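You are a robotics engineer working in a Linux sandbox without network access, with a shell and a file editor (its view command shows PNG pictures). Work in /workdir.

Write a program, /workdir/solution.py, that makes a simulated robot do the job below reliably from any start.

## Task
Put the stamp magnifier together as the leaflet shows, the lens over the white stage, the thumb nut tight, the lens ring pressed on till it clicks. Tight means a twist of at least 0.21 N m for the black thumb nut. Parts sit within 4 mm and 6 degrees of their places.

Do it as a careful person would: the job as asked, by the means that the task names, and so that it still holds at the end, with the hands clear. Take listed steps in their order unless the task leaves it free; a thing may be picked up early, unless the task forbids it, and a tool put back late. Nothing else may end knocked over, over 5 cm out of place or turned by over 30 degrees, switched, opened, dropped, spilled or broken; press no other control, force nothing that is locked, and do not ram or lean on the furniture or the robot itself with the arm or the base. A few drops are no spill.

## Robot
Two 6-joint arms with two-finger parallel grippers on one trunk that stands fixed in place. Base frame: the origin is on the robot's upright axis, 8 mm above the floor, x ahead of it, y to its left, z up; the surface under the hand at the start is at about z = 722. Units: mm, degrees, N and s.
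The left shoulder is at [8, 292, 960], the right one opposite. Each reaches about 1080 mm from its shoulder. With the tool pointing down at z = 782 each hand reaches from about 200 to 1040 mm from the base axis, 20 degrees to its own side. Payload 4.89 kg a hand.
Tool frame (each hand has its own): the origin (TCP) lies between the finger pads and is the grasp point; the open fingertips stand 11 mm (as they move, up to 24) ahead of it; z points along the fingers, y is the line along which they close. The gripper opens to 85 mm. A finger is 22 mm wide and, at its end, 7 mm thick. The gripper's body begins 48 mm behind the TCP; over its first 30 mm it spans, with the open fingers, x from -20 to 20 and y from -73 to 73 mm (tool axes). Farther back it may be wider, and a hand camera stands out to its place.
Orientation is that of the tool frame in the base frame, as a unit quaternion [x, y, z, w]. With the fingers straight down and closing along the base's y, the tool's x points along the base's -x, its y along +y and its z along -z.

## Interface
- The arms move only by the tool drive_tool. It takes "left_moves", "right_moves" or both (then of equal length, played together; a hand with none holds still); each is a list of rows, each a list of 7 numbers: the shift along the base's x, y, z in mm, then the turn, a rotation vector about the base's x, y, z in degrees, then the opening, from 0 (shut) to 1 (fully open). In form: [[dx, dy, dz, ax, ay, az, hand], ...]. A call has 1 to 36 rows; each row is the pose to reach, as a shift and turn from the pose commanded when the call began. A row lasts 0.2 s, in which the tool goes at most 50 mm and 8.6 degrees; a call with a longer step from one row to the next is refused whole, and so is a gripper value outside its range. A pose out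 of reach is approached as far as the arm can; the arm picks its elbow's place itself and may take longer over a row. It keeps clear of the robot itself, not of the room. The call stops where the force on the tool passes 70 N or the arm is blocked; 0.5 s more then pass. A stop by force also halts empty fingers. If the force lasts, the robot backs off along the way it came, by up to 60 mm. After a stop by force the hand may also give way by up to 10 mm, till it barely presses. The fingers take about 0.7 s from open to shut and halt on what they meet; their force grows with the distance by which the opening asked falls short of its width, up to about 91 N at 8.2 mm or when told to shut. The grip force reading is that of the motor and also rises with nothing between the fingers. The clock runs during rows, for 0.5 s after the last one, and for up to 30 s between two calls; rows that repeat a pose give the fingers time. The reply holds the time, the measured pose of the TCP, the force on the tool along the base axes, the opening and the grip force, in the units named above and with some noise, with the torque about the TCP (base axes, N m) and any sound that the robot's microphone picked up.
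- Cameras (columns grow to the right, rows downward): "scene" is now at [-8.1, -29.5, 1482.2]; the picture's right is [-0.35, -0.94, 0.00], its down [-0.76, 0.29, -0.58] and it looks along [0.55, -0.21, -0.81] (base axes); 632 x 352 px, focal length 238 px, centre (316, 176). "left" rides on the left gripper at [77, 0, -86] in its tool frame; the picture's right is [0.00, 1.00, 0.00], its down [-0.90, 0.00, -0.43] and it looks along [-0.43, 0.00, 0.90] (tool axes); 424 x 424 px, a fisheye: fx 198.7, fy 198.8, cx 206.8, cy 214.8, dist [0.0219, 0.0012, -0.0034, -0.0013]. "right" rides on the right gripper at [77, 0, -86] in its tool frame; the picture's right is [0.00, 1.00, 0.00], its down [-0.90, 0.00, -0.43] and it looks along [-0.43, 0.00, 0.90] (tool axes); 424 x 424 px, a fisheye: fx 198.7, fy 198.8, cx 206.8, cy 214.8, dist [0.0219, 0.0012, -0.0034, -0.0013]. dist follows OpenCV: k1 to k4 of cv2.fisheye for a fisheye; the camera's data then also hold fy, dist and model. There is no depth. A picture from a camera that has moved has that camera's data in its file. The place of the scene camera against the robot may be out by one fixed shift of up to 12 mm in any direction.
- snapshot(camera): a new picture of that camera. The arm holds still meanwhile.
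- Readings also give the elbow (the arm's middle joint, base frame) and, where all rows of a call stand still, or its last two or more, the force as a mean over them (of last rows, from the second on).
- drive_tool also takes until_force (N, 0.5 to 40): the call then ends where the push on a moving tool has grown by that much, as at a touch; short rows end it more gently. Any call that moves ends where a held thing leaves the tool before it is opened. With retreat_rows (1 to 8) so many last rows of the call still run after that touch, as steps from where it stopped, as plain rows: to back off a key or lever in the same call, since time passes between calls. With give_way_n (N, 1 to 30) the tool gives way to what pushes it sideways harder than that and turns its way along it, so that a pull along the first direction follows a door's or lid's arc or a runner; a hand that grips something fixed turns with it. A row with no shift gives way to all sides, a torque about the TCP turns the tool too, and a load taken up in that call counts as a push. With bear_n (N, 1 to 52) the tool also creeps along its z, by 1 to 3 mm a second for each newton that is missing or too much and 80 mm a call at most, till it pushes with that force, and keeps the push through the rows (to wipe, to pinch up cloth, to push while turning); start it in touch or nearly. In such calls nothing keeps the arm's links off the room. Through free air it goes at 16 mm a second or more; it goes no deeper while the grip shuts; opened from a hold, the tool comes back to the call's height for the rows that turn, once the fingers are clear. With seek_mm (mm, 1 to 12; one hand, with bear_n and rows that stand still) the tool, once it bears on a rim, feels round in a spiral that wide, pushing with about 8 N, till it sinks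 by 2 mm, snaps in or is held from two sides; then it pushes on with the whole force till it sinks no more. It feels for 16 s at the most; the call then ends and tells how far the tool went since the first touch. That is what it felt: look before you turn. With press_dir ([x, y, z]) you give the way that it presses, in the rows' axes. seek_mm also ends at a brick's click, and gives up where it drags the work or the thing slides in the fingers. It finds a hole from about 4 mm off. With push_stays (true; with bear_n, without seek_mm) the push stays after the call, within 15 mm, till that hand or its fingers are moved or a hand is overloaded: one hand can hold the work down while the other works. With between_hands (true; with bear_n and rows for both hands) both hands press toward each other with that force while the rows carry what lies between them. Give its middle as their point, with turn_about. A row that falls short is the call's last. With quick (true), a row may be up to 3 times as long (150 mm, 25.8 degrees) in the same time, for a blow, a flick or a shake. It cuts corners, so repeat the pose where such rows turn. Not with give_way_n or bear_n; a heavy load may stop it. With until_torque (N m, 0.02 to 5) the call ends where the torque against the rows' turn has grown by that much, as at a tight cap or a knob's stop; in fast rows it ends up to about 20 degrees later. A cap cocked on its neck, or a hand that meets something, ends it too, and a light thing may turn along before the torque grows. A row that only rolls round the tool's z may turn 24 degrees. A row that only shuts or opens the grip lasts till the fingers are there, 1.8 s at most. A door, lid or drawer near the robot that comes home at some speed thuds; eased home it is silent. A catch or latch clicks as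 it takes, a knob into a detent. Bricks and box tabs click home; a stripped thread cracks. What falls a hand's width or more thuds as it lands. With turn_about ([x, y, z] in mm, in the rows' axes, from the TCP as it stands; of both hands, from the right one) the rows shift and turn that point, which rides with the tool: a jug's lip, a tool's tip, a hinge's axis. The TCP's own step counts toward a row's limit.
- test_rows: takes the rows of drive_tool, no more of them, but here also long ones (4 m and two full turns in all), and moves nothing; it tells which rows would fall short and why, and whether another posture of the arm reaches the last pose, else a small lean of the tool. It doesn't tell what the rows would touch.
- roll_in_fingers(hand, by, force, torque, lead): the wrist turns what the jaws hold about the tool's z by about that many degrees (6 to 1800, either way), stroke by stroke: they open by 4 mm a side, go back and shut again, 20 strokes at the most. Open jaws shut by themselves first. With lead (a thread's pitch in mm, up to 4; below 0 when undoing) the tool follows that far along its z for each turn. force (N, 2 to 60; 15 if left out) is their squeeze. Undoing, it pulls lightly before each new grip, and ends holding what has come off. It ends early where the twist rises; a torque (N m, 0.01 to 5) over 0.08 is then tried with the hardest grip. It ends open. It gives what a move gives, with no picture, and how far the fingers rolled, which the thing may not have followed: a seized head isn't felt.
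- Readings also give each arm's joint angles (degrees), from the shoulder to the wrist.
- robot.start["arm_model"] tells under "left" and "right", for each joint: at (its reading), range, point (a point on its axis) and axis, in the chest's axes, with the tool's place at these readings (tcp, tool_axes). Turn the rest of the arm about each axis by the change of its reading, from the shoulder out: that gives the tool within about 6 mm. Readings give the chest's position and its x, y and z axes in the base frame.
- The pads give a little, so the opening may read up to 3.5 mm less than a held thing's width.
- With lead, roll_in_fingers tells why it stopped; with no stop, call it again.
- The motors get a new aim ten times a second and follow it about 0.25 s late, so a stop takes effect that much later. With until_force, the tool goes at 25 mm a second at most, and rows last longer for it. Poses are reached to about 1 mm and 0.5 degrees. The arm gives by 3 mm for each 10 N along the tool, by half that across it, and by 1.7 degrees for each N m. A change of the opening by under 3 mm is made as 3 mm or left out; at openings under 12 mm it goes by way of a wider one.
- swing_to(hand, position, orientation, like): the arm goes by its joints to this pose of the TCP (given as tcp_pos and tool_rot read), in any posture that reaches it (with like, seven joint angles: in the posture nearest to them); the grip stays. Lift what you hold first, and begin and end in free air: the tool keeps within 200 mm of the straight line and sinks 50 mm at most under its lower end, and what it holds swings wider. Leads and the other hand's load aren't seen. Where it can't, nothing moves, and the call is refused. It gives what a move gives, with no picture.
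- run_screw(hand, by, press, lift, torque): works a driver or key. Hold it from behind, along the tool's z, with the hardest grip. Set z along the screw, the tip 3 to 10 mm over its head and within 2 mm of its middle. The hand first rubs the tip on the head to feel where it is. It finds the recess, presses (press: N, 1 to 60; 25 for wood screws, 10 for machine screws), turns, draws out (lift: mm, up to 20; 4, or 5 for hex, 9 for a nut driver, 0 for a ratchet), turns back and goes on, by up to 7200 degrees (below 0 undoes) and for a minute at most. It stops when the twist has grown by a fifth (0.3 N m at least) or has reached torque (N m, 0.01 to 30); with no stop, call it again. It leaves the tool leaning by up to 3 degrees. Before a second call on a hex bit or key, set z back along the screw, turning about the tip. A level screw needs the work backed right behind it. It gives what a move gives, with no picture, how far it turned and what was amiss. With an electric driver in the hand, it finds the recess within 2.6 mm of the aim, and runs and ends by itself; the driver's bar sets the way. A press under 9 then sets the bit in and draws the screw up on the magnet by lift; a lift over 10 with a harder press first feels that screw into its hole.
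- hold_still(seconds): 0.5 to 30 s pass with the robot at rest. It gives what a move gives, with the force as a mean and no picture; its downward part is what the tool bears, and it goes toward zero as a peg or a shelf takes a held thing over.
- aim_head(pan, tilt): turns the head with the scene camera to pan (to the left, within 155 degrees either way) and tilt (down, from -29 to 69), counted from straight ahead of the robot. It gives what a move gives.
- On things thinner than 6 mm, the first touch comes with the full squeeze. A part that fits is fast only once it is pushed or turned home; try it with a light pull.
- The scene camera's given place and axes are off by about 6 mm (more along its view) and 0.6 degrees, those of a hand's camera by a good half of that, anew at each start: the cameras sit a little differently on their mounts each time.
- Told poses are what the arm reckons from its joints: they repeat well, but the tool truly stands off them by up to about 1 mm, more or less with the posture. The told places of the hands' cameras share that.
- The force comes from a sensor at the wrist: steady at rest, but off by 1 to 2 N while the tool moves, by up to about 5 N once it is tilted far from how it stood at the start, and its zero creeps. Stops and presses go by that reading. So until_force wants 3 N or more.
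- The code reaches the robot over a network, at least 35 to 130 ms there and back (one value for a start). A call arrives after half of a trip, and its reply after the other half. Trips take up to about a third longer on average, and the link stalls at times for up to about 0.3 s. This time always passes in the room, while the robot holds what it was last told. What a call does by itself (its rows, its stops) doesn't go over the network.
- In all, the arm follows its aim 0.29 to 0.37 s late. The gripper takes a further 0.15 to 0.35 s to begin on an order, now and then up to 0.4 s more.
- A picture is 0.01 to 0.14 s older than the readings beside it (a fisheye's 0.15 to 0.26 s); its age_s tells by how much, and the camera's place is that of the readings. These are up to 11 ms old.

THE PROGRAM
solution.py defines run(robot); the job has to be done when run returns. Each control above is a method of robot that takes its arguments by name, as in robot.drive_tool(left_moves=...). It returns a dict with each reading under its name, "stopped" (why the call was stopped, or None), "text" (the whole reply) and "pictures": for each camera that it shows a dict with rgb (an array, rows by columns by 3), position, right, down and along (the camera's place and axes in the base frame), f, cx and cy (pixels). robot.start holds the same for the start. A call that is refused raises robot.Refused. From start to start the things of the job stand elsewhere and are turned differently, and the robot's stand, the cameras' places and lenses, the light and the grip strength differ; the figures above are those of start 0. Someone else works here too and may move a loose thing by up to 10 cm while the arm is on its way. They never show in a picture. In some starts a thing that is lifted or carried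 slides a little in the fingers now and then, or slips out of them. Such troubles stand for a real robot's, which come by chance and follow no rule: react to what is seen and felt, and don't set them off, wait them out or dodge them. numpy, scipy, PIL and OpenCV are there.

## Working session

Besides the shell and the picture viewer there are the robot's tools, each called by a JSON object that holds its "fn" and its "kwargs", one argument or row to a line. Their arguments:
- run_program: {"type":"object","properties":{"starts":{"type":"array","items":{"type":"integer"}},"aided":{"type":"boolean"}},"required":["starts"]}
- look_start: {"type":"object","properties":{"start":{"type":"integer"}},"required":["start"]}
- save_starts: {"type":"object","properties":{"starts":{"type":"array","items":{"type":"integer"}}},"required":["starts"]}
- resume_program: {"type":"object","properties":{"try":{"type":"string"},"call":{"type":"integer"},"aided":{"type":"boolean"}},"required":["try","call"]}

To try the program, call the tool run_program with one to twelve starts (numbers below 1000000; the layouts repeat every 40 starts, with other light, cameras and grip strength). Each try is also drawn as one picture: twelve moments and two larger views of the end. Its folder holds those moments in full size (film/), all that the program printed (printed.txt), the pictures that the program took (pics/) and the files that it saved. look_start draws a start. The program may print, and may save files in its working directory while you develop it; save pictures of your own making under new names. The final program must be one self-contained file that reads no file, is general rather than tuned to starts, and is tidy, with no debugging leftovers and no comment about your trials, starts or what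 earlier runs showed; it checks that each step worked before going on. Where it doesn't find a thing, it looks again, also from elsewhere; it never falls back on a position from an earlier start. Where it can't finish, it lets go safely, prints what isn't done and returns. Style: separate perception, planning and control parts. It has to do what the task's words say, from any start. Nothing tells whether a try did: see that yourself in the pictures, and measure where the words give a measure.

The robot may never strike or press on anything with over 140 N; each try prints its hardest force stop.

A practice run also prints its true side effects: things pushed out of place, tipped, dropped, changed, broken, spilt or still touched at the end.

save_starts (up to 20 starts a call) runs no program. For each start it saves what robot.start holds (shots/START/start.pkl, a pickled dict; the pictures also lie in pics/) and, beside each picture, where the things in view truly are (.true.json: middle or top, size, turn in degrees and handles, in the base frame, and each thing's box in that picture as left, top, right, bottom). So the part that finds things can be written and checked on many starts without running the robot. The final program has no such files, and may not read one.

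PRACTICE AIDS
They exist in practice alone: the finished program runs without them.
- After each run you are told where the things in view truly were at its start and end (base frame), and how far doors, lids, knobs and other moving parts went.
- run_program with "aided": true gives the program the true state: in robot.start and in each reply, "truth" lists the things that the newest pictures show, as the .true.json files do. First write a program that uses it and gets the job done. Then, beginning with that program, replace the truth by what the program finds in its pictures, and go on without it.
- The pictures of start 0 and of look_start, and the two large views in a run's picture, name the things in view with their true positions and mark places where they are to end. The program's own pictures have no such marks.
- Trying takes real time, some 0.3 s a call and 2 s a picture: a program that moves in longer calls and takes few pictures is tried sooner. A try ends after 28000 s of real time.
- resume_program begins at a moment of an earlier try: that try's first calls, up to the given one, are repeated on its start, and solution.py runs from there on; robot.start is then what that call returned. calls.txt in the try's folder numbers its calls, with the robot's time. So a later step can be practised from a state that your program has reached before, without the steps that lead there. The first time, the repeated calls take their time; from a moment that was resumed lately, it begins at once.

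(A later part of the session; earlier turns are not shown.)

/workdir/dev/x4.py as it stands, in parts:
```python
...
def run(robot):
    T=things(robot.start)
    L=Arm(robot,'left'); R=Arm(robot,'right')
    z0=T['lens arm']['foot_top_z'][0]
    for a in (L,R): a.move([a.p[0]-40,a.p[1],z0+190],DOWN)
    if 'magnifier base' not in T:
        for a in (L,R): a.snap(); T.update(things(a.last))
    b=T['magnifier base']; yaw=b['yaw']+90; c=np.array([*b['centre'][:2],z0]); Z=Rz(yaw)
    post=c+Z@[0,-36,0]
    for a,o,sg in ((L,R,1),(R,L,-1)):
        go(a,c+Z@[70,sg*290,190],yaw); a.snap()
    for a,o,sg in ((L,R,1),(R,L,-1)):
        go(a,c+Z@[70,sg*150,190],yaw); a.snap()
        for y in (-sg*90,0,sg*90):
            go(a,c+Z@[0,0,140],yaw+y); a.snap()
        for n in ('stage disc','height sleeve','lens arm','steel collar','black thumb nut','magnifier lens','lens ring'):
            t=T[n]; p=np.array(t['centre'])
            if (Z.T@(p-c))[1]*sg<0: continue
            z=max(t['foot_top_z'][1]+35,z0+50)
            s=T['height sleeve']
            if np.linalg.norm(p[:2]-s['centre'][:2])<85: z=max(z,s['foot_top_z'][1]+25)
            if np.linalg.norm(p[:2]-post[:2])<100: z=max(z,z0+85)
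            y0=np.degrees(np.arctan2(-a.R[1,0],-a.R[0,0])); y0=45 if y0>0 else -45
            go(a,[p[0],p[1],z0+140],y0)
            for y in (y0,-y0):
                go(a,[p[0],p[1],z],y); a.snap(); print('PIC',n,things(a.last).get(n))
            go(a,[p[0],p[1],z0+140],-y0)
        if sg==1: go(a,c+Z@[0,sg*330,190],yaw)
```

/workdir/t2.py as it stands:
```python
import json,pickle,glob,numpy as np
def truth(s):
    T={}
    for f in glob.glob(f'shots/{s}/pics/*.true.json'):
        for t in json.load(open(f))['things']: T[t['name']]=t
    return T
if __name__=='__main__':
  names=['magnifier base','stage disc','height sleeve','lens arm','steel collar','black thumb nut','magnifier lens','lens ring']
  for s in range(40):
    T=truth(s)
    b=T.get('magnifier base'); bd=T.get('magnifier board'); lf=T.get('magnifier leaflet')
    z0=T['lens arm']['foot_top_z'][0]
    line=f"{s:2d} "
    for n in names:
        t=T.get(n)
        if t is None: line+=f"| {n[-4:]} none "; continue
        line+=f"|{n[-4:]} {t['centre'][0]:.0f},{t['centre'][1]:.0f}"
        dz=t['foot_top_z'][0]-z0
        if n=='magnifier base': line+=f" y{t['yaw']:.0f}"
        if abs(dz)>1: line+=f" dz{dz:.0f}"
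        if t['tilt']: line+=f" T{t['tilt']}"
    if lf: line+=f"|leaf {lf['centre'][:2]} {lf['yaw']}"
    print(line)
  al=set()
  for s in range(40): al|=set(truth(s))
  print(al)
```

View /workdir/pics/a.png

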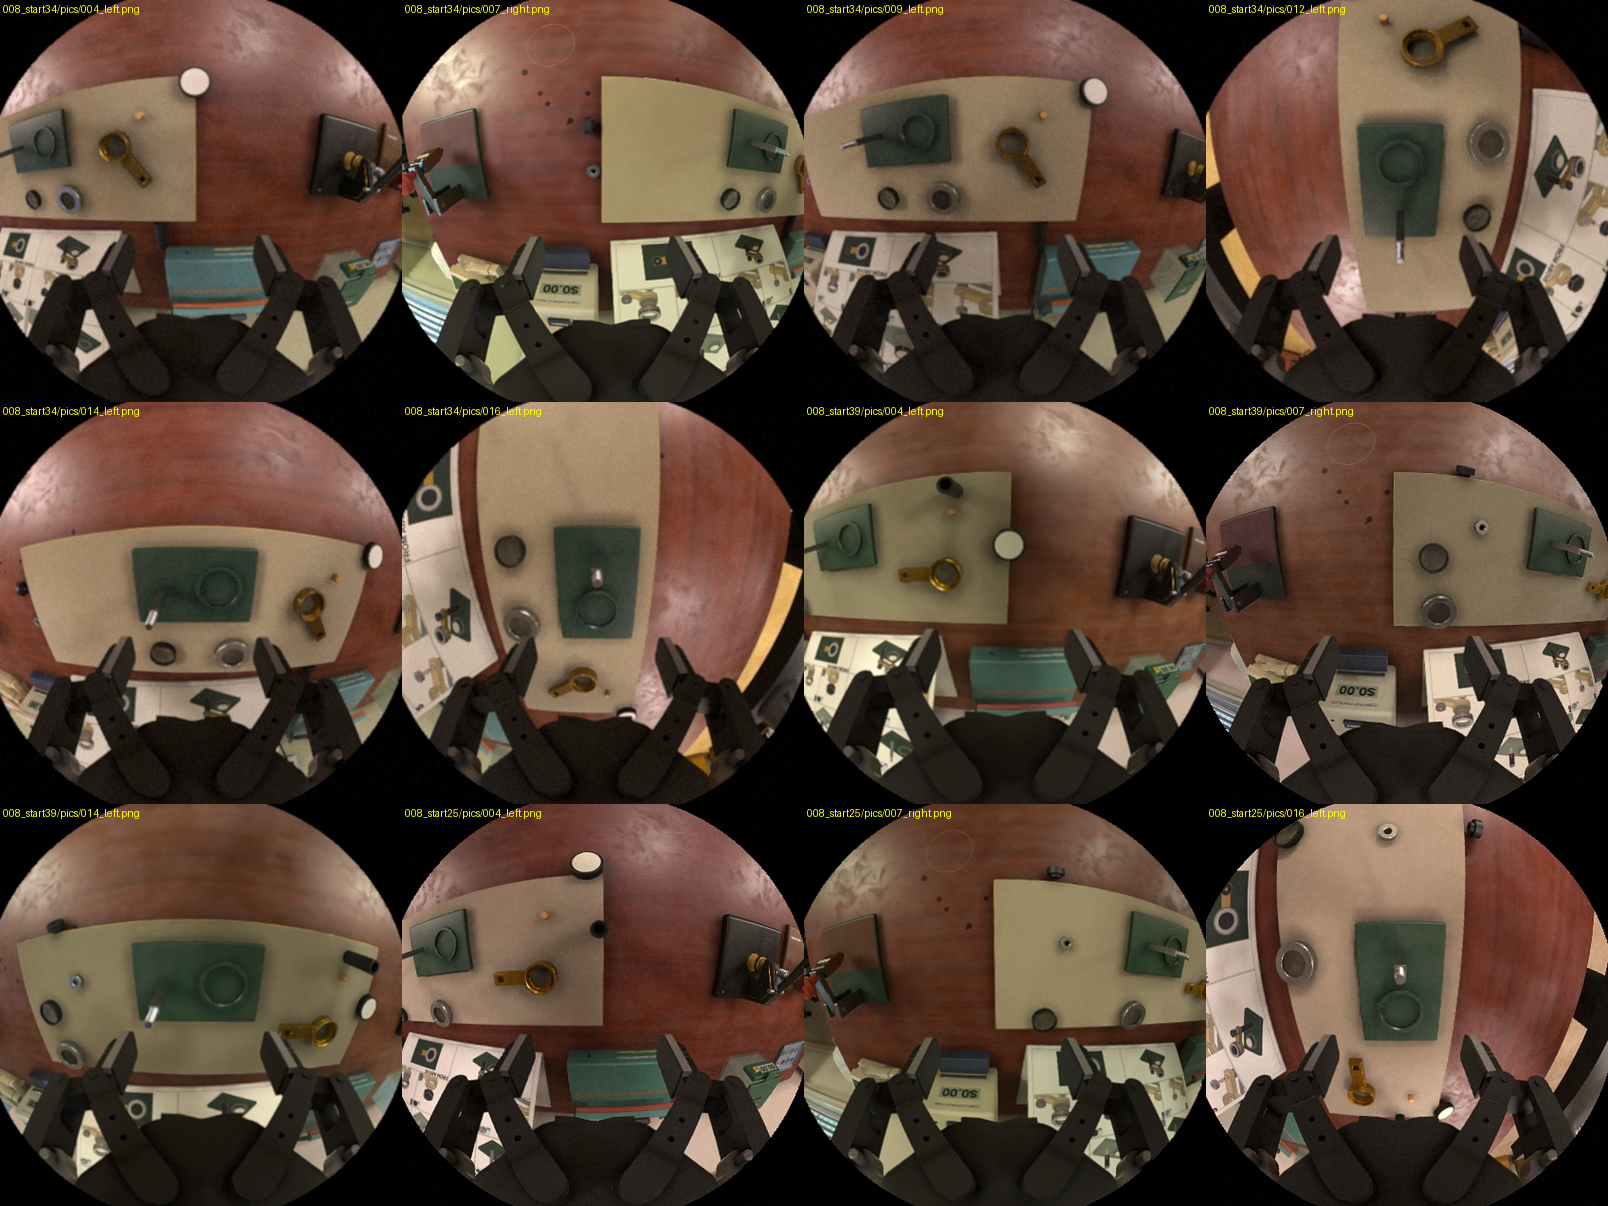

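```bash
cd /workdir && ls runs/008_start34/pics | head -12; cat > dev/crops.py <<'E'
import sys,glob,json,numpy as np,cv2
sys.path.insert(0,'.')
from PIL import Image
def proj(c,P):
    d=np.array(P)-c['position']; x,y,z=d@c['right'],d@c['down'],d@c['along']
    r=np.hypot(x,y); th=np.arctan2(r,z); k=c['dist']; t=th*(1+k[0]*th**2+k[1]*th**4+k[2]*th**6+k[3]*th**8)
    return c['cx']+c['f']*t*x/r, c['cy']+c['fy']*t*y/r
rows=[]
for s in (34,25,39,15):
    f=sorted(glob.glob(f'runs/008_start{s}/pics/*.png'))[3:]
    T=[eval(l[l.index('{'):]) for l in open(f'runs/008_start{s}/printed.txt') if l.startswith('PIC')]
    f=[x for x in f if 'left' in x][5:]+[x for x in f if 'right' in x][5:]
    ims=[]
    for x,t in sorted(zip(f,T),key=lambda q:q[1]['name']):
        c=json.load(open(x[:-3]+'json')); u,v=proj(c,t['centre']); h=50 if max(t['size'])>30 else 30
        if t['name']=='lens arm': h=80
        im=np.array(Image.open(x).crop((int(u-h),int(v-h),int(u-h)+2*h,int(v-h)+2*h)).resize((200,200),Image.BICUBIC))/255.
        ims.append(im**0.7)
    rows.append(np.vstack([np.hstack(ims[0::2]),np.hstack(ims[1::2])]))
Image.fromarray((np.vstack(rows)*255).astype('uint8')).save('pics/a.png')
E
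python3 dev/crops.py
```

```text
000_left.json
000_left.png
000_right.json
000_right.png
000_scene.json
000_scene.png
004_left.json
004_left.png
007_right.json
007_right.png
009_left.json
009_left.png
```

View /workdir/pics/a.png

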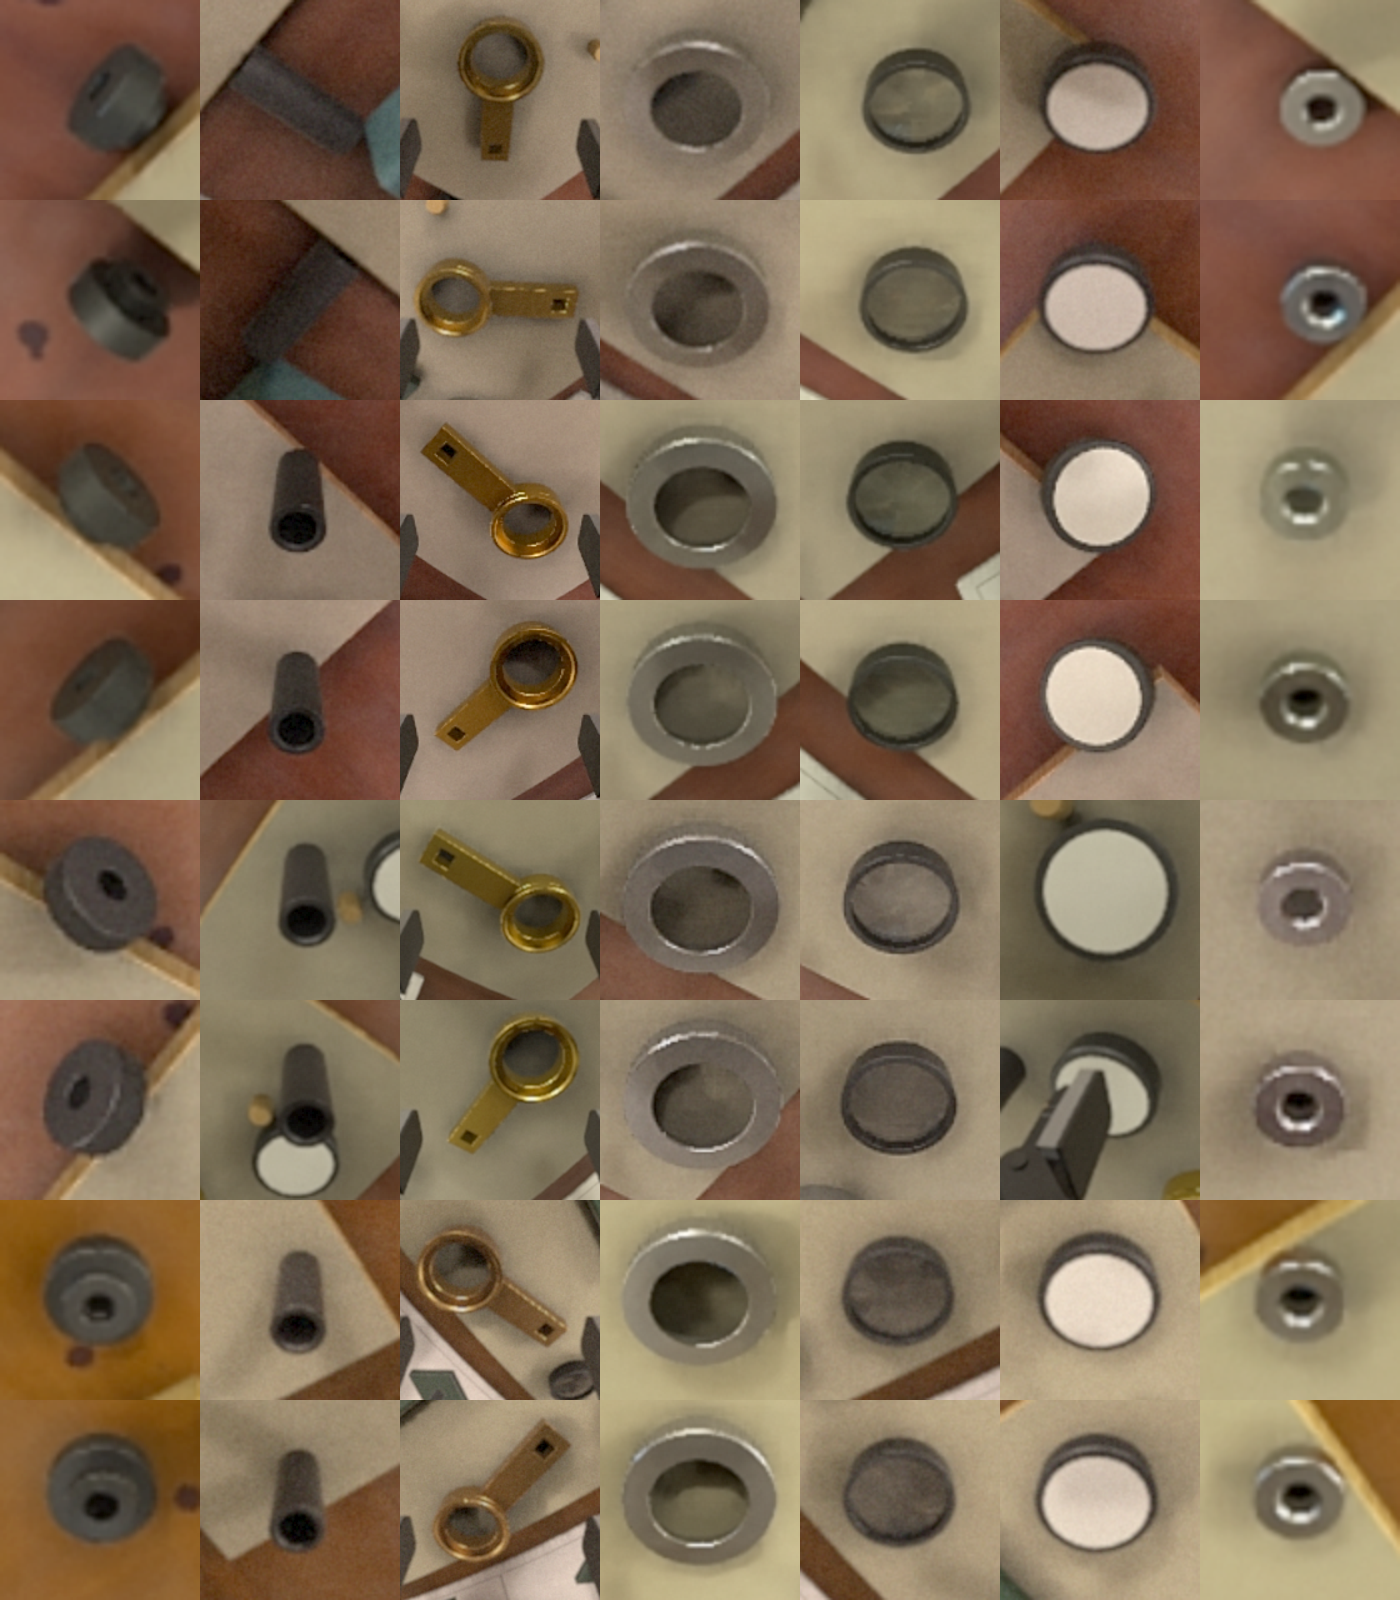

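```bash
mkdir -p /workdir/src && cd /workdir && cat > dev/geo.py <<'E'
"""dev: free-geometry edge fitting, to measure the parts"""
import sys,glob,json,numpy as np,cv2
sys.path.insert(0,'/workdir')
from PIL import Image
from scipy.spatial.transform import Rotation as Rot
from t2 import truth
def rv(v): return Rot.from_rotvec(v,degrees=True).as_matrix()
def Rz(d): return rv([0,0,d])
def loadpic(f):
    c=json.load(open(f[:-3]+'json')); c['rgb']=np.array(Image.open(f).convert('RGB')); c['file']=f; return c
class View:
    def __init__(s,c):
        s.c=c; s.p0=np.array(c['position']); s.R0=Rot.from_matrix(np.array([c['right'],c['down'],c['along']]).T).as_matrix()
        I=c['rgb'].astype(np.float32)
        O=I@np.array([[.3,.55,.15],[1,-1,0],[.35,.35,-.7]],np.float32).T
        O[...,0]=cv2.GaussianBlur(O[...,0],(0,0),0.5); O[...,1:]=cv2.GaussianBlur(O[...,1:],(0,0),0.9)
        n=cv2.GaussianBlur(O[...,0],(0,0),6)[...,None]+25
        s.gx=cv2.Sobel(O,-1,1,0)/8/n; s.gy=cv2.Sobel(O,-1,0,1)/8/n
        s.side='left' if 'left' in c['file'] else 'right'
        s.noise=np.median(np.sqrt((s.gx**2+s.gy**2).sum(-1))[60:240,80:340])
    def pose(s,m): return s.R0@rv(m[3:]), s.p0+s.R0@m[:3]
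    def project(s,P,m):
        R,p=s.pose(m); q=(P-p)@R; c=s.c
        r=np.hypot(q[...,0],q[...,1])+1e-9; th=np.arctan2(r,q[...,2]); k=c['dist']; t2=th*th
        t=th*(1+t2*(k[0]+t2*(k[1]+t2*(k[2]+t2*k[3]))))/r
        return np.stack([c['cx']+c['f']*t*q[...,0],c['cy']+c['fy']*t*q[...,1]],-1)-HALF
    def match(s,px,n,reach):
        t=np.arange(-reach-.5,reach+.51,.25)
        q=(px[:,None]+t[:,None]*n[:,None]).astype(np.float32)
        gx=cv2.remap(s.gx,q,None,cv2.INTER_CUBIC); gy=cv2.remap(s.gy,q,None,cv2.INTER_CUBIC)
        e=((gx*n[:,0,None,None]+gy*n[:,1,None,None])**2).sum(-1); tot=(gx**2+gy**2).sum(-1)
        e=cv2.GaussianBlur(e,(5,1),1.2); tot=cv2.GaussianBlur(tot,(5,1),1.2)
        pk=np.zeros_like(e,bool); pk[:,1:-1]=(e[:,1:-1]>e[:,:-2])&(e[:,1:-1]>=e[:,2:])
        good=np.clip((e-3*(tot-e))/(tot+(2.5*s.noise)**2),0,1)*pk
        i=np.argmax(good*e**.25*np.exp(-t**2/reach**2),1); k=np.arange(len(i)); w=good[k,i]; i=np.clip(i,1,len(t)-2)
        a,b,c=e[k,i-1],e[k,i],e[k,i+1]
        return t[i]+.25*np.clip(.5*(a-c)/(a-2*b+c-1e-12),-1,1),w
HALF=0.0
def circle(r,z,cx=0,cy=0,n=48):
    a=np.arange(n)*2*np.pi/n
    return np.c_[cx+r*np.cos(a),cy+r*np.sin(a),np.full(n,z),-np.sin(a),np.cos(a),0*a]
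def seg(a,b,n):
    a=np.array(a,float);b=np.array(b,float); t=(np.arange(n)+1)/(n+1)
    return np.c_[a+t[:,None]*(b-a),np.tile((b-a)/np.linalg.norm(b-a),(n,1))]
def rect(x0,x1,y0,y1,z,nx,ny):
    return np.vstack([seg((x0,y,z),(x1,y,z),nx) for y in (y0,y1)]+[seg((x,y0,z),(x,y1,z),ny) for x in (x0,x1)])
def limbs(eye,r,z0,z1,cx=0,cy=0,n=6):
    d=eye[:2]-[cx,cy]; a=np.arctan2(d[1],d[0]); b=np.arccos(min(1,r/np.linalg.norm(d)))
    return np.vstack([seg((cx+r*np.cos(t),cy+r*np.sin(t),z0),(cx+r*np.cos(t),cy+r*np.sin(t),z1),n) for t in (a-b,a+b)])
def tube(ri,ro,z0,z1,cx=0,cy=0):
    def f(P):
        r=np.hypot(P[...,0]-cx,P[...,1]-cy); return np.maximum(np.maximum(ri-r if ri else -99,r-ro),np.maximum(z0-P[...,2],P[...,2]-z1))
    return f
def box(x0,x1,y0,y1,z0,z1):
    lo=np.array([x0,y0,z0]);hi=np.array([x1,y1,z1])
    return lambda P: np.maximum(lo-P,P-hi).max(-1)
def visible(E,solids,eye):
    d=eye-E[:,:3]; d/=np.linalg.norm(d,axis=1)[:,None]
    Q=E[:,None,:3]+d[:,None]*np.r_[np.arange(.5,8,.5),np.arange(8,110,2.)][:,None]
    return np.min([f(Q).min(1) for f in solids],0)>-0.45
def free_px(px,v):
    x=px[:,0]-v.c['cx']; y=px[:,1]-v.c['cy']
    return (np.hypot(x,y)<205)&(px.min(1)>4)&(px.max(1)<419)&((y<20)|((abs(x)<55)&(y<105)))
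def solve(P,sig,obs,reaches=(5,3,2,1.5,1.5,1.2),verbose=False):
    """P dict of values, sig dict of free names; obs: list of (view, fn(P)->(R,p,scale,mount), model(P,eye)->(edges,solids))"""
    names=list(sig); x0=np.array([P[n] for n in names],float); S=np.array([sig[n] for n in names])
    class Track(dict):
        def __getitem__(s,k): s.used.add(k); return dict.__getitem__(s,k)
    def pix(P,o,full=False):
        v,fn,model=o; R,p,sc,m=fn(P); eye=R.T@(v.pose(m)[1]-p)/sc; E,sol=model(P,eye)
        W=E[:,:3]*sc@R.T+p; px=v.project(W,m)
        if not full: return px
        t=v.project(W+0.1*E[:,3:]@R.T,m)-px; t/=np.linalg.norm(t,axis=1)[:,None]+1e-12
        return px,np.c_[-t[:,1],t[:,0]],visible(E,sol,eye)&free_px(px,v)
    for reach in reaches:
        Js=[];ds=[];ws=[];out=[]
        for o in obs:
            T=Track(P); T.used=set()
            px,n,ok=pix(T,o,True)
            if ok.sum()==0: out.append((px[ok],n[ok],np.zeros(0),np.zeros(0),ok)); continue
            d,w=o[0].match(px[ok],n[ok],reach); J=np.zeros((ok.sum(),len(names)))
            for j,nm in enumerate(names):
                if nm in T.used:
                    Q=dict(P); Q[nm]+=1e-4; J[:,j]=((pix(Q,o)-px)[ok]*n[ok]).sum(1)/1e-4
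            Js.append(J);ds.append(d);ws.append(w); out.append((px[ok],n[ok],d,w,ok))
        J=np.vstack(Js);d=np.concatenate(ds);w=np.concatenate(ws); x=np.array([P[n] for n in names]); dx=np.zeros(len(x))
        for it in range(6):
            r=d-J@dx; W=w/(1+(r/(reach*.3))**2)/0.7**2
            H=J.T@(J*W[:,None])+np.diag(1/S**2); dx=np.linalg.solve(H,J.T@(W*d)-(x-x0)/S**2)
        for n,v in zip(names,x+dx): P[n]=v
    sd=dict(zip(names,np.sqrt(np.diag(np.linalg.inv(H)))))
    return out,sd
def draw(v,o,size=400,pad=8,box=None):
    px,n,d,w,ok=o
    if box is None:
        lo=px.min(0)-pad; h=(px.max(0)+pad-lo).max()
    else: lo=np.array(box[:2],float); h=box[2]
    k=size/h; M=np.array([[k,0,-lo[0]*k],[0,k,-lo[1]*k]])
    im=cv2.warpAffine(((v.c['rgb']/255.)**.7*255).astype(np.uint8),M,(size,size),flags=cv2.INTER_CUBIC)
    for p,dd,ww in zip(px,d,w):
        q=(p-lo)*k; cv2.circle(im,(int(round(q[0])),int(round(q[1]))),1,(0,255,0) if ww>.3 and abs(dd)<.6 else (255,0,0),-1)
    return im
def sheet(ims,cols,out='pics/a.png'):
    while len(ims)%cols: ims.append(ims[0]*0)
    Image.fromarray(np.vstack([np.hstack(ims[i:i+cols]) for i in range(0,len(ims),cols)])).save(out)
E
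cat > dev/g1.py <<'E'
from geo import *
ims=[]
for f,b in (('runs/004_start0/pics/065_left.png',(110,130,200)),('runs/004_start0/pics/065_left.png',(125,240,70)),('runs/007_start0/pics/162_right.png',(100,180,200)),('runs/006_start0/pics/155_right.png',(315,220,70)),('runs/006_start0/pics/153_right.png',(265,200,70)),('runs/006_start0/pics/180_right.png',(290,210,70)),('runs/004_start0/pics/032_right.png',(240,0,180)),('runs/004_start0/pics/057_left.png',(0,0,170)),('runs/004_start0/pics/037_right.png',(230,230,170))):
    v=View(loadpic(f)); ims.append(draw(v,([],[],[],[],0),450,box=b))
sheet(ims,3)
E
python3 dev/g1.py
```

```text
(no output)
```

View /workdir/pics/a.png

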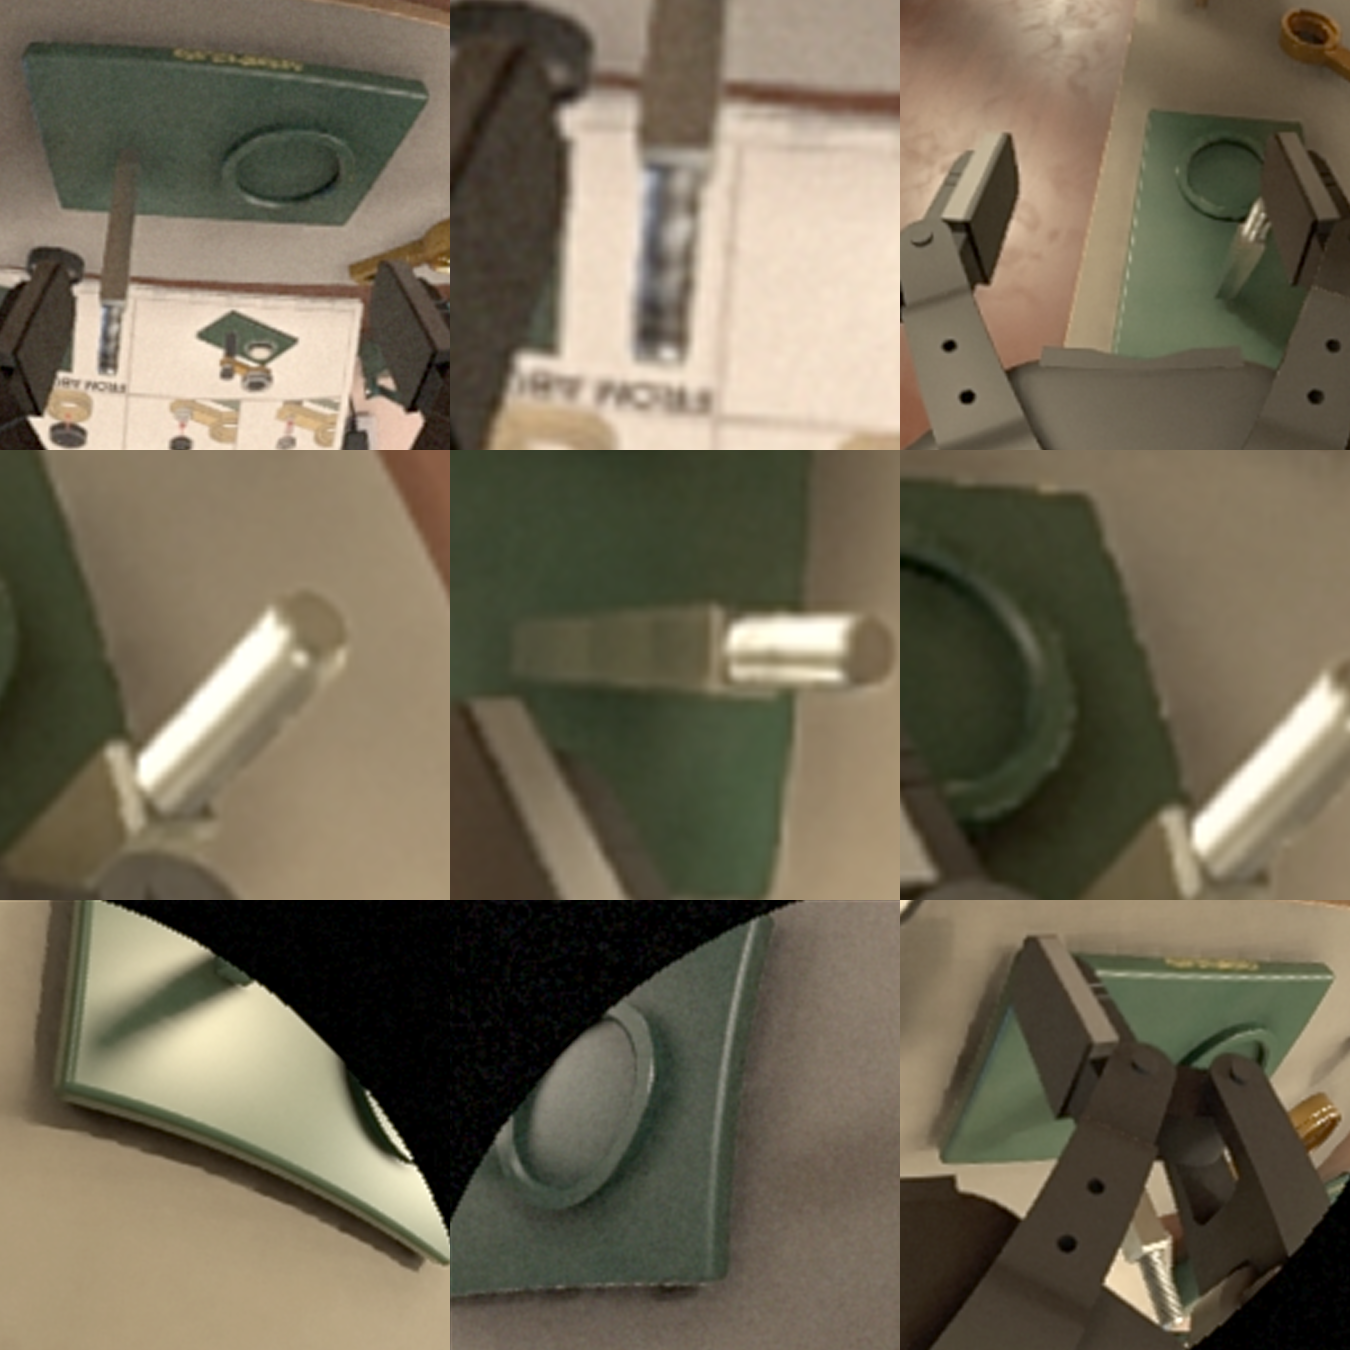

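```bash
cd /workdir && cat > dev/g2.py <<'E'
from geo import *
import geo,pickle
geo.HALF=float(sys.argv[1]) if len(sys.argv)>1 else 0
def scale_of(s):
    T=truth(s)
    return T['magnifier board']['size'][0]/600 if 'magnifier board' in T else T['lens arm']['size'][0]/107.4
G=dict(hx=52.3,hy=79.4,tx=51.8,ty=79,zb=2.,zt=12.,sy=30.,sx=0.,ri=23.8,ro=28.,zs=16.,py=-40.,px=0.,ph=5.,zp=80.,rs=4.,ztop=107.,bx=121.,by=300.)
def base(P,eye):
    E=[rect(-P['hx'],P['hx'],-P['hy'],P['hy'],P['zb'],20,30),rect(-P['tx'],P['tx'],-P['ty'],P['ty'],P['zt'],20,30),
       circle(P['ri'],P['zs'],P['sx'],P['sy']),circle(P['ro'],P['zs'],P['sx'],P['sy'])]
    h=P['ph'];x=P['px'];y=P['py']
    for a in (-h,h):
        for b in (-h,h): E.append(seg((x+a,y+b,P['zt']),(x+a,y+b,P['zp']),16))
    E+= [rect(x-h,x+h,y-h,y+h,P['zp'],4,4),limbs(eye,P['rs'],P['zp'],P['ztop'],x,y,8),circle(P['rs']-.3,P['ztop'],x,y,16)]
    return np.vstack(E),[box(-P['tx'],P['tx'],-P['ty'],P['ty'],P['zb'],P['zt']),tube(P['ri'],P['ro'],5,P['zs'],P['sx'],P['sy']),box(x-h,x+h,y-h,y+h,5,P['zp']),tube(0,P['rs'],70,P['ztop'],x,y)]
def board(P,eye):
    return rect(-P['bx'],P['bx'],-P['by'],P['by'],0,30,75),[box(-1,1,-1,1,-5,-4)]
def mount(P,k): return np.array([P[f'{k}m{i}'] for i in range(6)])
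if __name__=='__main__':
  P=dict(G); sig={}; obs=[]; SS=(34,25,39,15)
  for s in SS:
    f=sorted(glob.glob(f'runs/008_start{s}/pics/*.png'))[3:]; T=truth(s); b=T['magnifier base']; sc=scale_of(s); bd=T['magnifier board']
    for side in ('left','right'):
        k=f'{s}{side[0]}'
        for n,v,sg in (('x',b['centre'][0],2),('y',b['centre'][1],2),('z',b['foot_top_z'][0],.5),('a',b['yaw']+90,1),('X',bd['centre'][0],3),('Y',bd['centre'][1],3),('A',b['yaw']+90,1),('s',sc,.001)): P[k+n]=v; sig[k+n]=sg
        for i in range(6): P[f'{k}m{i}']=0.; sig[f'{k}m{i}']=3 if i<3 else .4
        for x in [x for x in f if side in x][:5]:
            v=View(loadpic(x))
            obs.append((v,lambda P,k=k:(Rz(P[k+'a']),np.array([P[k+'x'],P[k+'y'],P[k+'z']]),P[k+'s'],mount(P,k)),base))
            obs.append((v,lambda P,k=k:(Rz(P[k+'A']),np.array([P[k+'X'],P[k+'Y'],P[k+'z']]),P[k+'s'],mount(P,k)),board))
  solve(P,sig,obs,(7,5,3))
  sig.update({n:3 for n in G}); sig['by']=.1
  out,sd=solve(P,sig,obs,(6,4,3,2,1.5,1.5,1.2))
  print({n:(round(float(P[n]),2),round(float(sd[n]),2)) for n in G})
  for s in SS:
    b=truth(s)['magnifier base']
    for k in (f'{s}l',f'{s}r'):
        print(k,np.round([P[k+'x']-b['centre'][0],P[k+'y']-b['centre'][1],P[k+'z']-b['foot_top_z'][0],P[k+'a']-b['yaw']-90,P[k+'A']-P[k+'a']],2),(Rz(-P[k+'a'])@[P[k+'X']-P[k+'x'],P[k+'Y']-P[k+'y'],0]/P[k+'s']).round(2),mount(P,k).round(2),round(P[k+'s']/scale_of(s),4))
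  print(mount(sd,k).round(2),[round(sd[k+n],2) for n in 'xyza'])
  print('med',np.median(np.abs(np.concatenate([o[2][o[3]>.3] for o in out]))))
  pickle.dump(P,open('dev/g2.pkl','wb'))
  sheet([draw(obs[i][0],out[i],500) for i in (4,6,8,34,36,38)],3)
E
time python3 dev/g2.py 0.5; time python3 dev/g2.py
```

```text
{'hx': (51.61, 0.08), 'hy': (79.37, 0.07), 'tx': (52.1, 0.04), 'ty': (79.05, 0.05), 'zb': (4.49, 0.23), 'zt': (12.25, 0.13), 'sy': (30.57, 0.05), 'sx': (0.01, 0.06), 'ri': (24.85, 0.05), 'ro': (24.85, 0.05), 'zs': (18.66, 0.14), 'py': (-38.96, 0.06), 'px': (0.24, 0.04), 'ph': (4.81, 0.03), 'zp': (81.98, 0.23), 'rs': (3.65, 0.04), 'ztop': (107.73, 0.15), 'bx': (120.84, 0.05), 'by': (300.13, 0.09)}
34l [-0.63  0.27 -0.18 -0.07  0.07] [43.49  0.42  0.  ] [ 1.47 -0.06 -7.47  0.04 -0.   -0.08] 1.0005
34r [ 0.04  0.45 -0.11  0.26 -0.  ] [43.45 -0.41  0.  ] [-4.08  0.81 -3.82  0.16 -0.48 -0.28] 1.0006
25l [-0.1   0.67 -0.1   0.18  0.04] [43.51  0.15  0.  ] [ 1.72  3.54 -2.26  0.09  0.07 -0.03] 0.9986
25r [-0.54  1.09 -0.15  0.31 -0.  ] [43.48 -0.33  0.  ] [ 1.71  1.93 -4.79  0.25 -0.52 -0.16] 1.0
39l [ 0.04  0.25 -0.1  -0.56  0.05] [43.49  0.05  0.  ] [-1.87  5.22 -1.41 -0.18 -0.02 -0.14] 0.9994
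39r [ 0.77  1.04 -0.01 -0.44  0.12] [43.72 -0.15  0.  ] [ 0.14  2.51  0.67  0.16  0.2  -0.26] 1.0018
15l [ 0.35 -0.11  0.01  0.13  0.15] [43.37 -0.06  0.  ] [ 2.33  2.75  2.37 -0.07 -0.42  0.06] 1.0013
15r [0.41 0.06 0.05 0.43 0.08] [43.47 -0.2   0.  ] [ 0.78  4.03  3.95  0.39 -0.02  0.09] 1.0006
[0.13 0.29 0.48 0.05 0.03 0.02] [np.float64(0.06), np.float64(0.06), np.float64(0.49), np.float64(0.07)]
med 0.2041083717177587
{'hx': (51.6, 0.08), 'hy': (79.34, 0.07), 'tx': (52.1, 0.04), 'ty': (79.03, 0.05), 'zb': (4.63, 0.23), 'zt': (12.39, 0.13), 'sy': (30.54, 0.05), 'sx': (0.05, 0.06), 'ri': (24.87, 0.05), 'ro': (24.87, 0.05), 'zs': (18.83, 0.14), 'py': (-38.93, 0.06), 'px': (0.24, 0.04), 'ph': (4.8, 0.03), 'zp': (82.17, 0.23), 'rs': (3.64, 0.03), 'ztop': (107.94, 0.15), 'bx': (120.88, 0.05), 'by': (300.15, 0.09)}
34l [-0.62  0.28 -0.19 -0.04  0.06] [43.48  0.37  0.  ] [ 1.58  0.17 -7.54 -0.07  0.12 -0.11] 1.0004
34r [ 0.04  0.45 -0.12  0.24  0.01] [43.46 -0.32  0.  ] [-4.01  1.04 -3.95  0.06 -0.36 -0.23] 1.0008
25l [-0.09  0.68 -0.11  0.2   0.04] [43.49  0.09  0.  ] [ 1.8   3.76 -2.34 -0.01  0.21 -0.05] 0.9984
25r [-0.53  1.09 -0.16  0.28  0.01] [43.48 -0.25  0.  ] [ 1.76  2.16 -4.9   0.15 -0.39 -0.11] 1.0001
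39l [ 0.04  0.26 -0.11 -0.53  0.04] [ 4.349e+01 -2.000e-02  0.000e+00] [-1.76  5.43 -1.48 -0.29  0.11 -0.16] 0.9993
39r [ 0.76  1.03 -0.02 -0.47  0.13] [43.72 -0.09  0.  ] [ 0.22  2.73  0.56  0.05  0.32 -0.21] 1.0019
15l [ 0.36 -0.09  0.    0.14  0.16] [43.37 -0.13  0.  ] [ 2.41  2.94  2.29 -0.19 -0.29  0.04] 1.0012
15r [0.4  0.06 0.04 0.4  0.08] [43.47 -0.12  0.  ] [0.83 4.27 3.85 0.29 0.1  0.13] 1.0007
[0.13 0.29 0.48 0.05 0.03 0.02] [np.float64(0.06), np.float64(0.06), np.float64(0.49), np.float64(0.07)]
med 0.20170222859286882
real	0m10.970s
user	0m12.284s
sys	0m0.325s

real	0m10.661s
user	0m12.235s
sys	0m0.170s
```

View /workdir/pics/a.png

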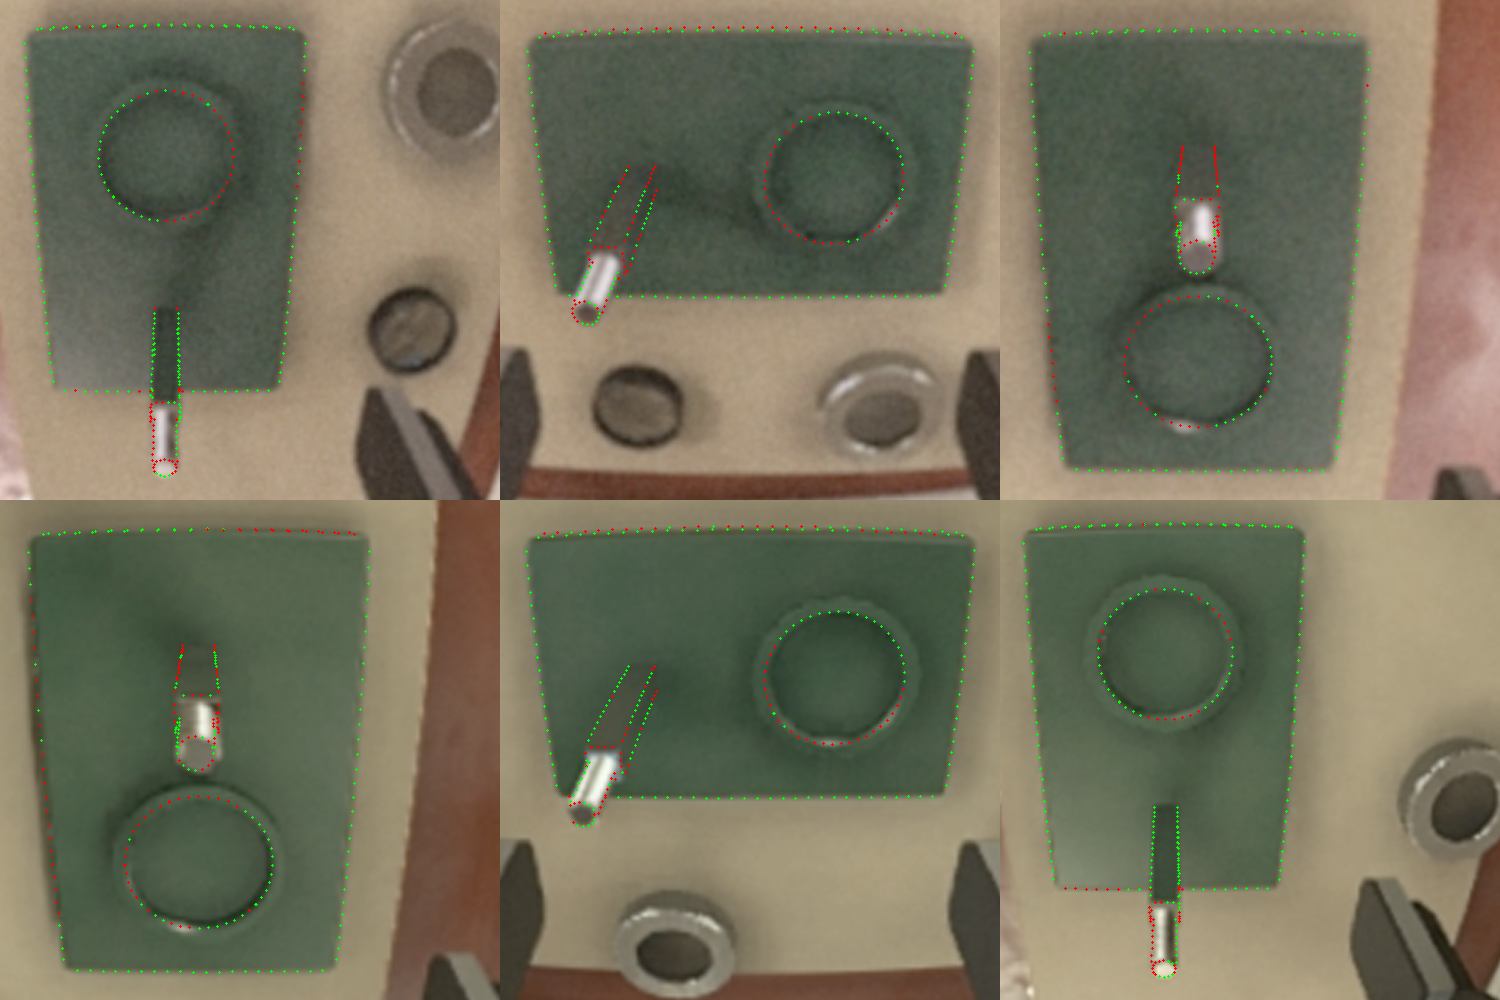

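```bash
cd /workdir && cat > dev/g3.py <<'E'
from geo import *
from g2 import scale_of,mount
import pickle
for n in ('magnifier base','magnifier board','stage disc','height sleeve','lens arm','steel collar','black thumb nut','magnifier lens','lens ring'):
    lo=np.zeros(3);hi=np.ones(3)*1e3
    for s in range(40):
        T=truth(s)
        if 'magnifier board' in T and n in T:
            z=np.array(T[n]['size']); lo=np.maximum(lo,(z-.5)/scale_of(s)); hi=np.minimum(hi,(z+.5)/scale_of(s))
    print(n,lo.round(2),hi.round(2))
P0=pickle.load(open('dev/g2.pkl','rb'))
def simple(P,eye):
    return np.vstack([circle(P['rt'],P['zt']),circle(P['rb'],P['zb']),circle(P['ri'],P['zi']),limbs(eye,P['r'],P['zb'],P['zt'],n=10)]),[tube(P['ri'],P['r'],P['zb'],P['zt'])]
def nut(P,eye):
    return np.vstack([circle(P['rt'],P['zt']),circle(P['rb'],P['zb']),circle(P['ri'],P['zt'],n=20),circle(P['ri'],P['z0'],n=20),circle(P['r0'],P['z0']),limbs(eye,P['r'],P['zb'],P['zt'],n=10)]),[tube(P['ri'],P['r'],P['zb'],P['zt']),tube(P['ri'],P['r0'],P['z0'],8)]
def arm(P,eye):
    w=P['w'];e=P['e'];h=P['h'];d=P['d'];zh=P['zh']
    E=[circle(P['rt'],P['zt']),circle(P['rb'],.3),circle(P['ri'],P['zi']),circle(P['rl'],P['zl']),circle(P['rl'],.3),limbs(eye,P['rb'],0,P['zt'])]
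    for z in (.3,zh): E+=[seg((-w,-25,z),(-w,-e,z),24),seg((w,-25,z),(w,-e,z),24),seg((-w,-e,z),(w,-e,z),10)]
    E.append(rect(-h,h,-d-h,-d+h,zh,6,6))
    return np.vstack(E),[tube(P['rl'],P['rb'],0,P['zl']),tube(P['ri'],P['rt'],0,P['zt']),box(-w,w,-e,-22,0,zh)]
M={'stage disc':(simple,dict(r=23.2,rt=23,zt=14,rb=23,zb=.5,ri=20,zi=14.4),14.4),
'height sleeve':(simple,dict(r=10.6,rt=10.5,zt=57.5,rb=10.5,zb=.3,ri=7.5,zi=57.5),57.8),
'steel collar':(simple,dict(r=10.6,rt=10.4,zt=8.3,rb=10.5,zb=.3,ri=4.8,zi=8.3),8.6),
'magnifier lens':(simple,dict(r=21.2,rt=21,zt=13.2,rb=21,zb=.3,ri=18.5,zi=13.2),13.5),
'lens ring':(simple,dict(r=28.5,rt=28.2,zt=16,rb=28.3,zb=.3,ri=17.3,zi=16),16.4),
'black thumb nut':(nut,dict(r=13.5,rt=13.3,zt=14.2,rb=13.3,zb=5,ri=3.8,z0=.2,r0=7.7),14.5),
'lens arm':(arm,dict(rt=25,zt=19,rb=25,ri=22,zi=19,rl=17.5,zl=12,w=10.6,e=82.3,h=5.3,d=69.5,zh=11.5),19.3)}
ims=[];res={}
for name,(model,G,H) in M.items():
    P=dict(P0);P.update(G);sig={};obs=[];tr={}
    for s in (34,25,39,15):
        f=sorted(glob.glob(f'runs/008_start{s}/pics/*.png'))[3:]
        T=[eval(l[l.index('{'):]) for l in open(f'runs/008_start{s}/printed.txt') if l.startswith('PIC')]
        f=[x for x in f if 'left' in x][5:]+[x for x in f if 'right' in x][5:]
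        fs=[(x,t) for x,t in zip(f,T) if t['name']==name]; t=fs[0][1]; k=f"{s}{'l' if 'left' in fs[0][0] else 'r'}"
        q=f'p{s}'; off=np.array([0,-28.6 if name=='lens arm' else 0,H/2]); tr[q]=t
        best=None
        for dirn in (range(0,360,20) if 0<t['tilt']<180 else [0]):
            R0=Rz(dirn)@rv([t['tilt'],0,0])@Rz(t['yaw']+90)
            def fn(P,q=q,k=k,R0=R0,sc=scale_of(s),off=off):
                R=rv([P[q+'a'],P[q+'b'],P[q+'c']])@R0
                return R,np.array([P[q+'x'],P[q+'y'],P[q+'z']])-R@off*sc,sc,mount(P,k)
            Q=dict(P); Q.update(zip([q+n for n in 'xyzabc'],[*t['centre'],0.,0.,0.])); a=10 if 0<t['tilt']<180 else .01
            if t['tilt'] in(0,180): Q[q+'z']=P[k+'z']+(H/2-(13.5 if t['foot_top_z'][0]<P[k+'z']-5 else 0))*scale_of(s)
            sg=dict(zip([q+n for n in 'xyzabc'],[2,2,.2 if a<1 else 1,a,a,max(a,2 if name=='lens arm' else 0)]))
            o=[(View(loadpic(x)),fn,model) for x,_ in fs]
            out,_=solve(Q,sg,o,(3,2,1.5)); sc=np.mean(np.concatenate([z[3]*np.exp(-z[2]**2) for z in out]))
            if best is None or sc>best[0]: best=(sc,Q,o)
        P=best[1];obs+=best[2];sig.update(sg)
    sig.update({n:1.0 for n in G})
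    out,sd=solve(P,sig,obs,(2.5,2,1.5,1.5,1.2))
    print(name,' '.join(f"{n}={P[n]:.2f}({sd[n]:.2f})" for n in G))
    print('   ',[np.round([P[q+n]-c for n,c in zip('xyz',t['centre'])],1).tolist() for q,t in tr.items()])
    ims+=[draw(obs[i][0],out[i],220,5) for i in (0,3,4,7)]
sheet([ims[4*j+i] for i in range(4) for j in range(7)],7)
E
time python3 dev/g3.py
```

```text
magnifier base [158.76 104.55 107.44] [158.61 104.46 107.43]
magnifier board [599.51 241.92  27.05] [600.49 241.86  27.14]
stage disc [46.43 46.43 14.45] [46.49 46.49 14.52]
height sleeve [21.28 21.28 57.79] [21.29 21.29 57.91]
lens arm [107.44  50.35  19.34] [107.43  50.33  19.37]
steel collar [21.28 21.28  8.63] [21.29 21.29  8.72]
black thumb nut [27.05 27.05 14.45] [27.14 27.14 14.52]
magnifier lens [42.57 42.57 13.52] [42.58 42.58 13.57]
lens ring [57.07 57.07 16.45] [57.12 57.12 16.53]
stage disc r=22.92(0.06) rt=23.12(0.05) zt=14.49(0.18) rb=22.77(0.10) zb=1.86(0.37) ri=19.48(0.04) zi=15.76(0.16)
    [[-0.3, 0.1, 0.5], [0.3, 0.4, 1.0], [0.4, 0.9, 0.4], [-0.4, -0.1, 0.5]]
height sleeve r=10.12(0.06) rt=10.36(0.06) zt=58.58(0.18) rb=10.05(0.09) zb=0.74(0.32) ri=6.94(0.05) zi=57.88(0.16)
    [[0.2, 0.9, 1.6], [0.0, 0.7, 0.5], [-0.3, 0.2, 0.0], [0.5, 0.4, -0.2]]
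steel collar r=10.10(0.09) rt=10.80(0.05) zt=8.96(0.15) rb=10.55(0.11) zb=1.80(0.33) ri=4.03(0.04) zi=8.59(0.15)
    [[-0.5, -0.6, 0.1], [0.1, 1.1, -0.4], [0.8, 0.9, 0.6], [-0.0, -0.1, 0.6]]
magnifier lens r=20.91(0.05) rt=21.28(0.05) zt=13.53(0.15) rb=20.88(0.09) zb=0.85(0.34) ri=18.08(0.05) zi=13.81(0.16)
    [[0.6, -0.2, 0.9], [0.3, 1.0, 0.0], [0.9, 0.4, 1.5], [-0.1, 0.5, -0.3]]
lens ring r=27.27(0.09) rt=27.69(0.04) zt=18.22(0.14) rb=28.58(0.12) zb=1.84(0.45) ri=17.84(0.04) zi=16.77(0.14)
    [[0.0, -0.0, 0.1], [0.3, 0.7, 0.5], [0.3, 0.9, 1.0], [-0.2, -0.2, 0.3]]
black thumb nut r=13.44(0.06) rt=13.29(0.08) zt=13.41(0.27) rb=13.39(0.08) zb=4.56(0.28) ri=3.85(0.08) z0=-0.30(0.26) r0=9.06(0.11)
    [[0.4, -0.8, 2.0], [-0.3, 0.8, 1.2], [0.4, 0.0, 2.6], [0.3, 0.7, 0.7]]
lens arm rt=24.41(0.06) zt=18.34(0.17) rb=24.50(0.07) ri=21.31(0.06) zi=19.14(0.16) rl=17.05(0.05) zl=13.36(0.15) w=10.02(0.04) e=81.16(0.10) h=4.62(0.08) d=69.15(0.12) zh=13.08(0.14)
    [[-0.2, -0.1, 0.7], [0.5, 0.2, 0.1], [0.7, -0.1, 0.6], [0.1, 0.0, -1.1]]
real	0m8.692s
user	0m10.310s
sys	0m0.238s
```

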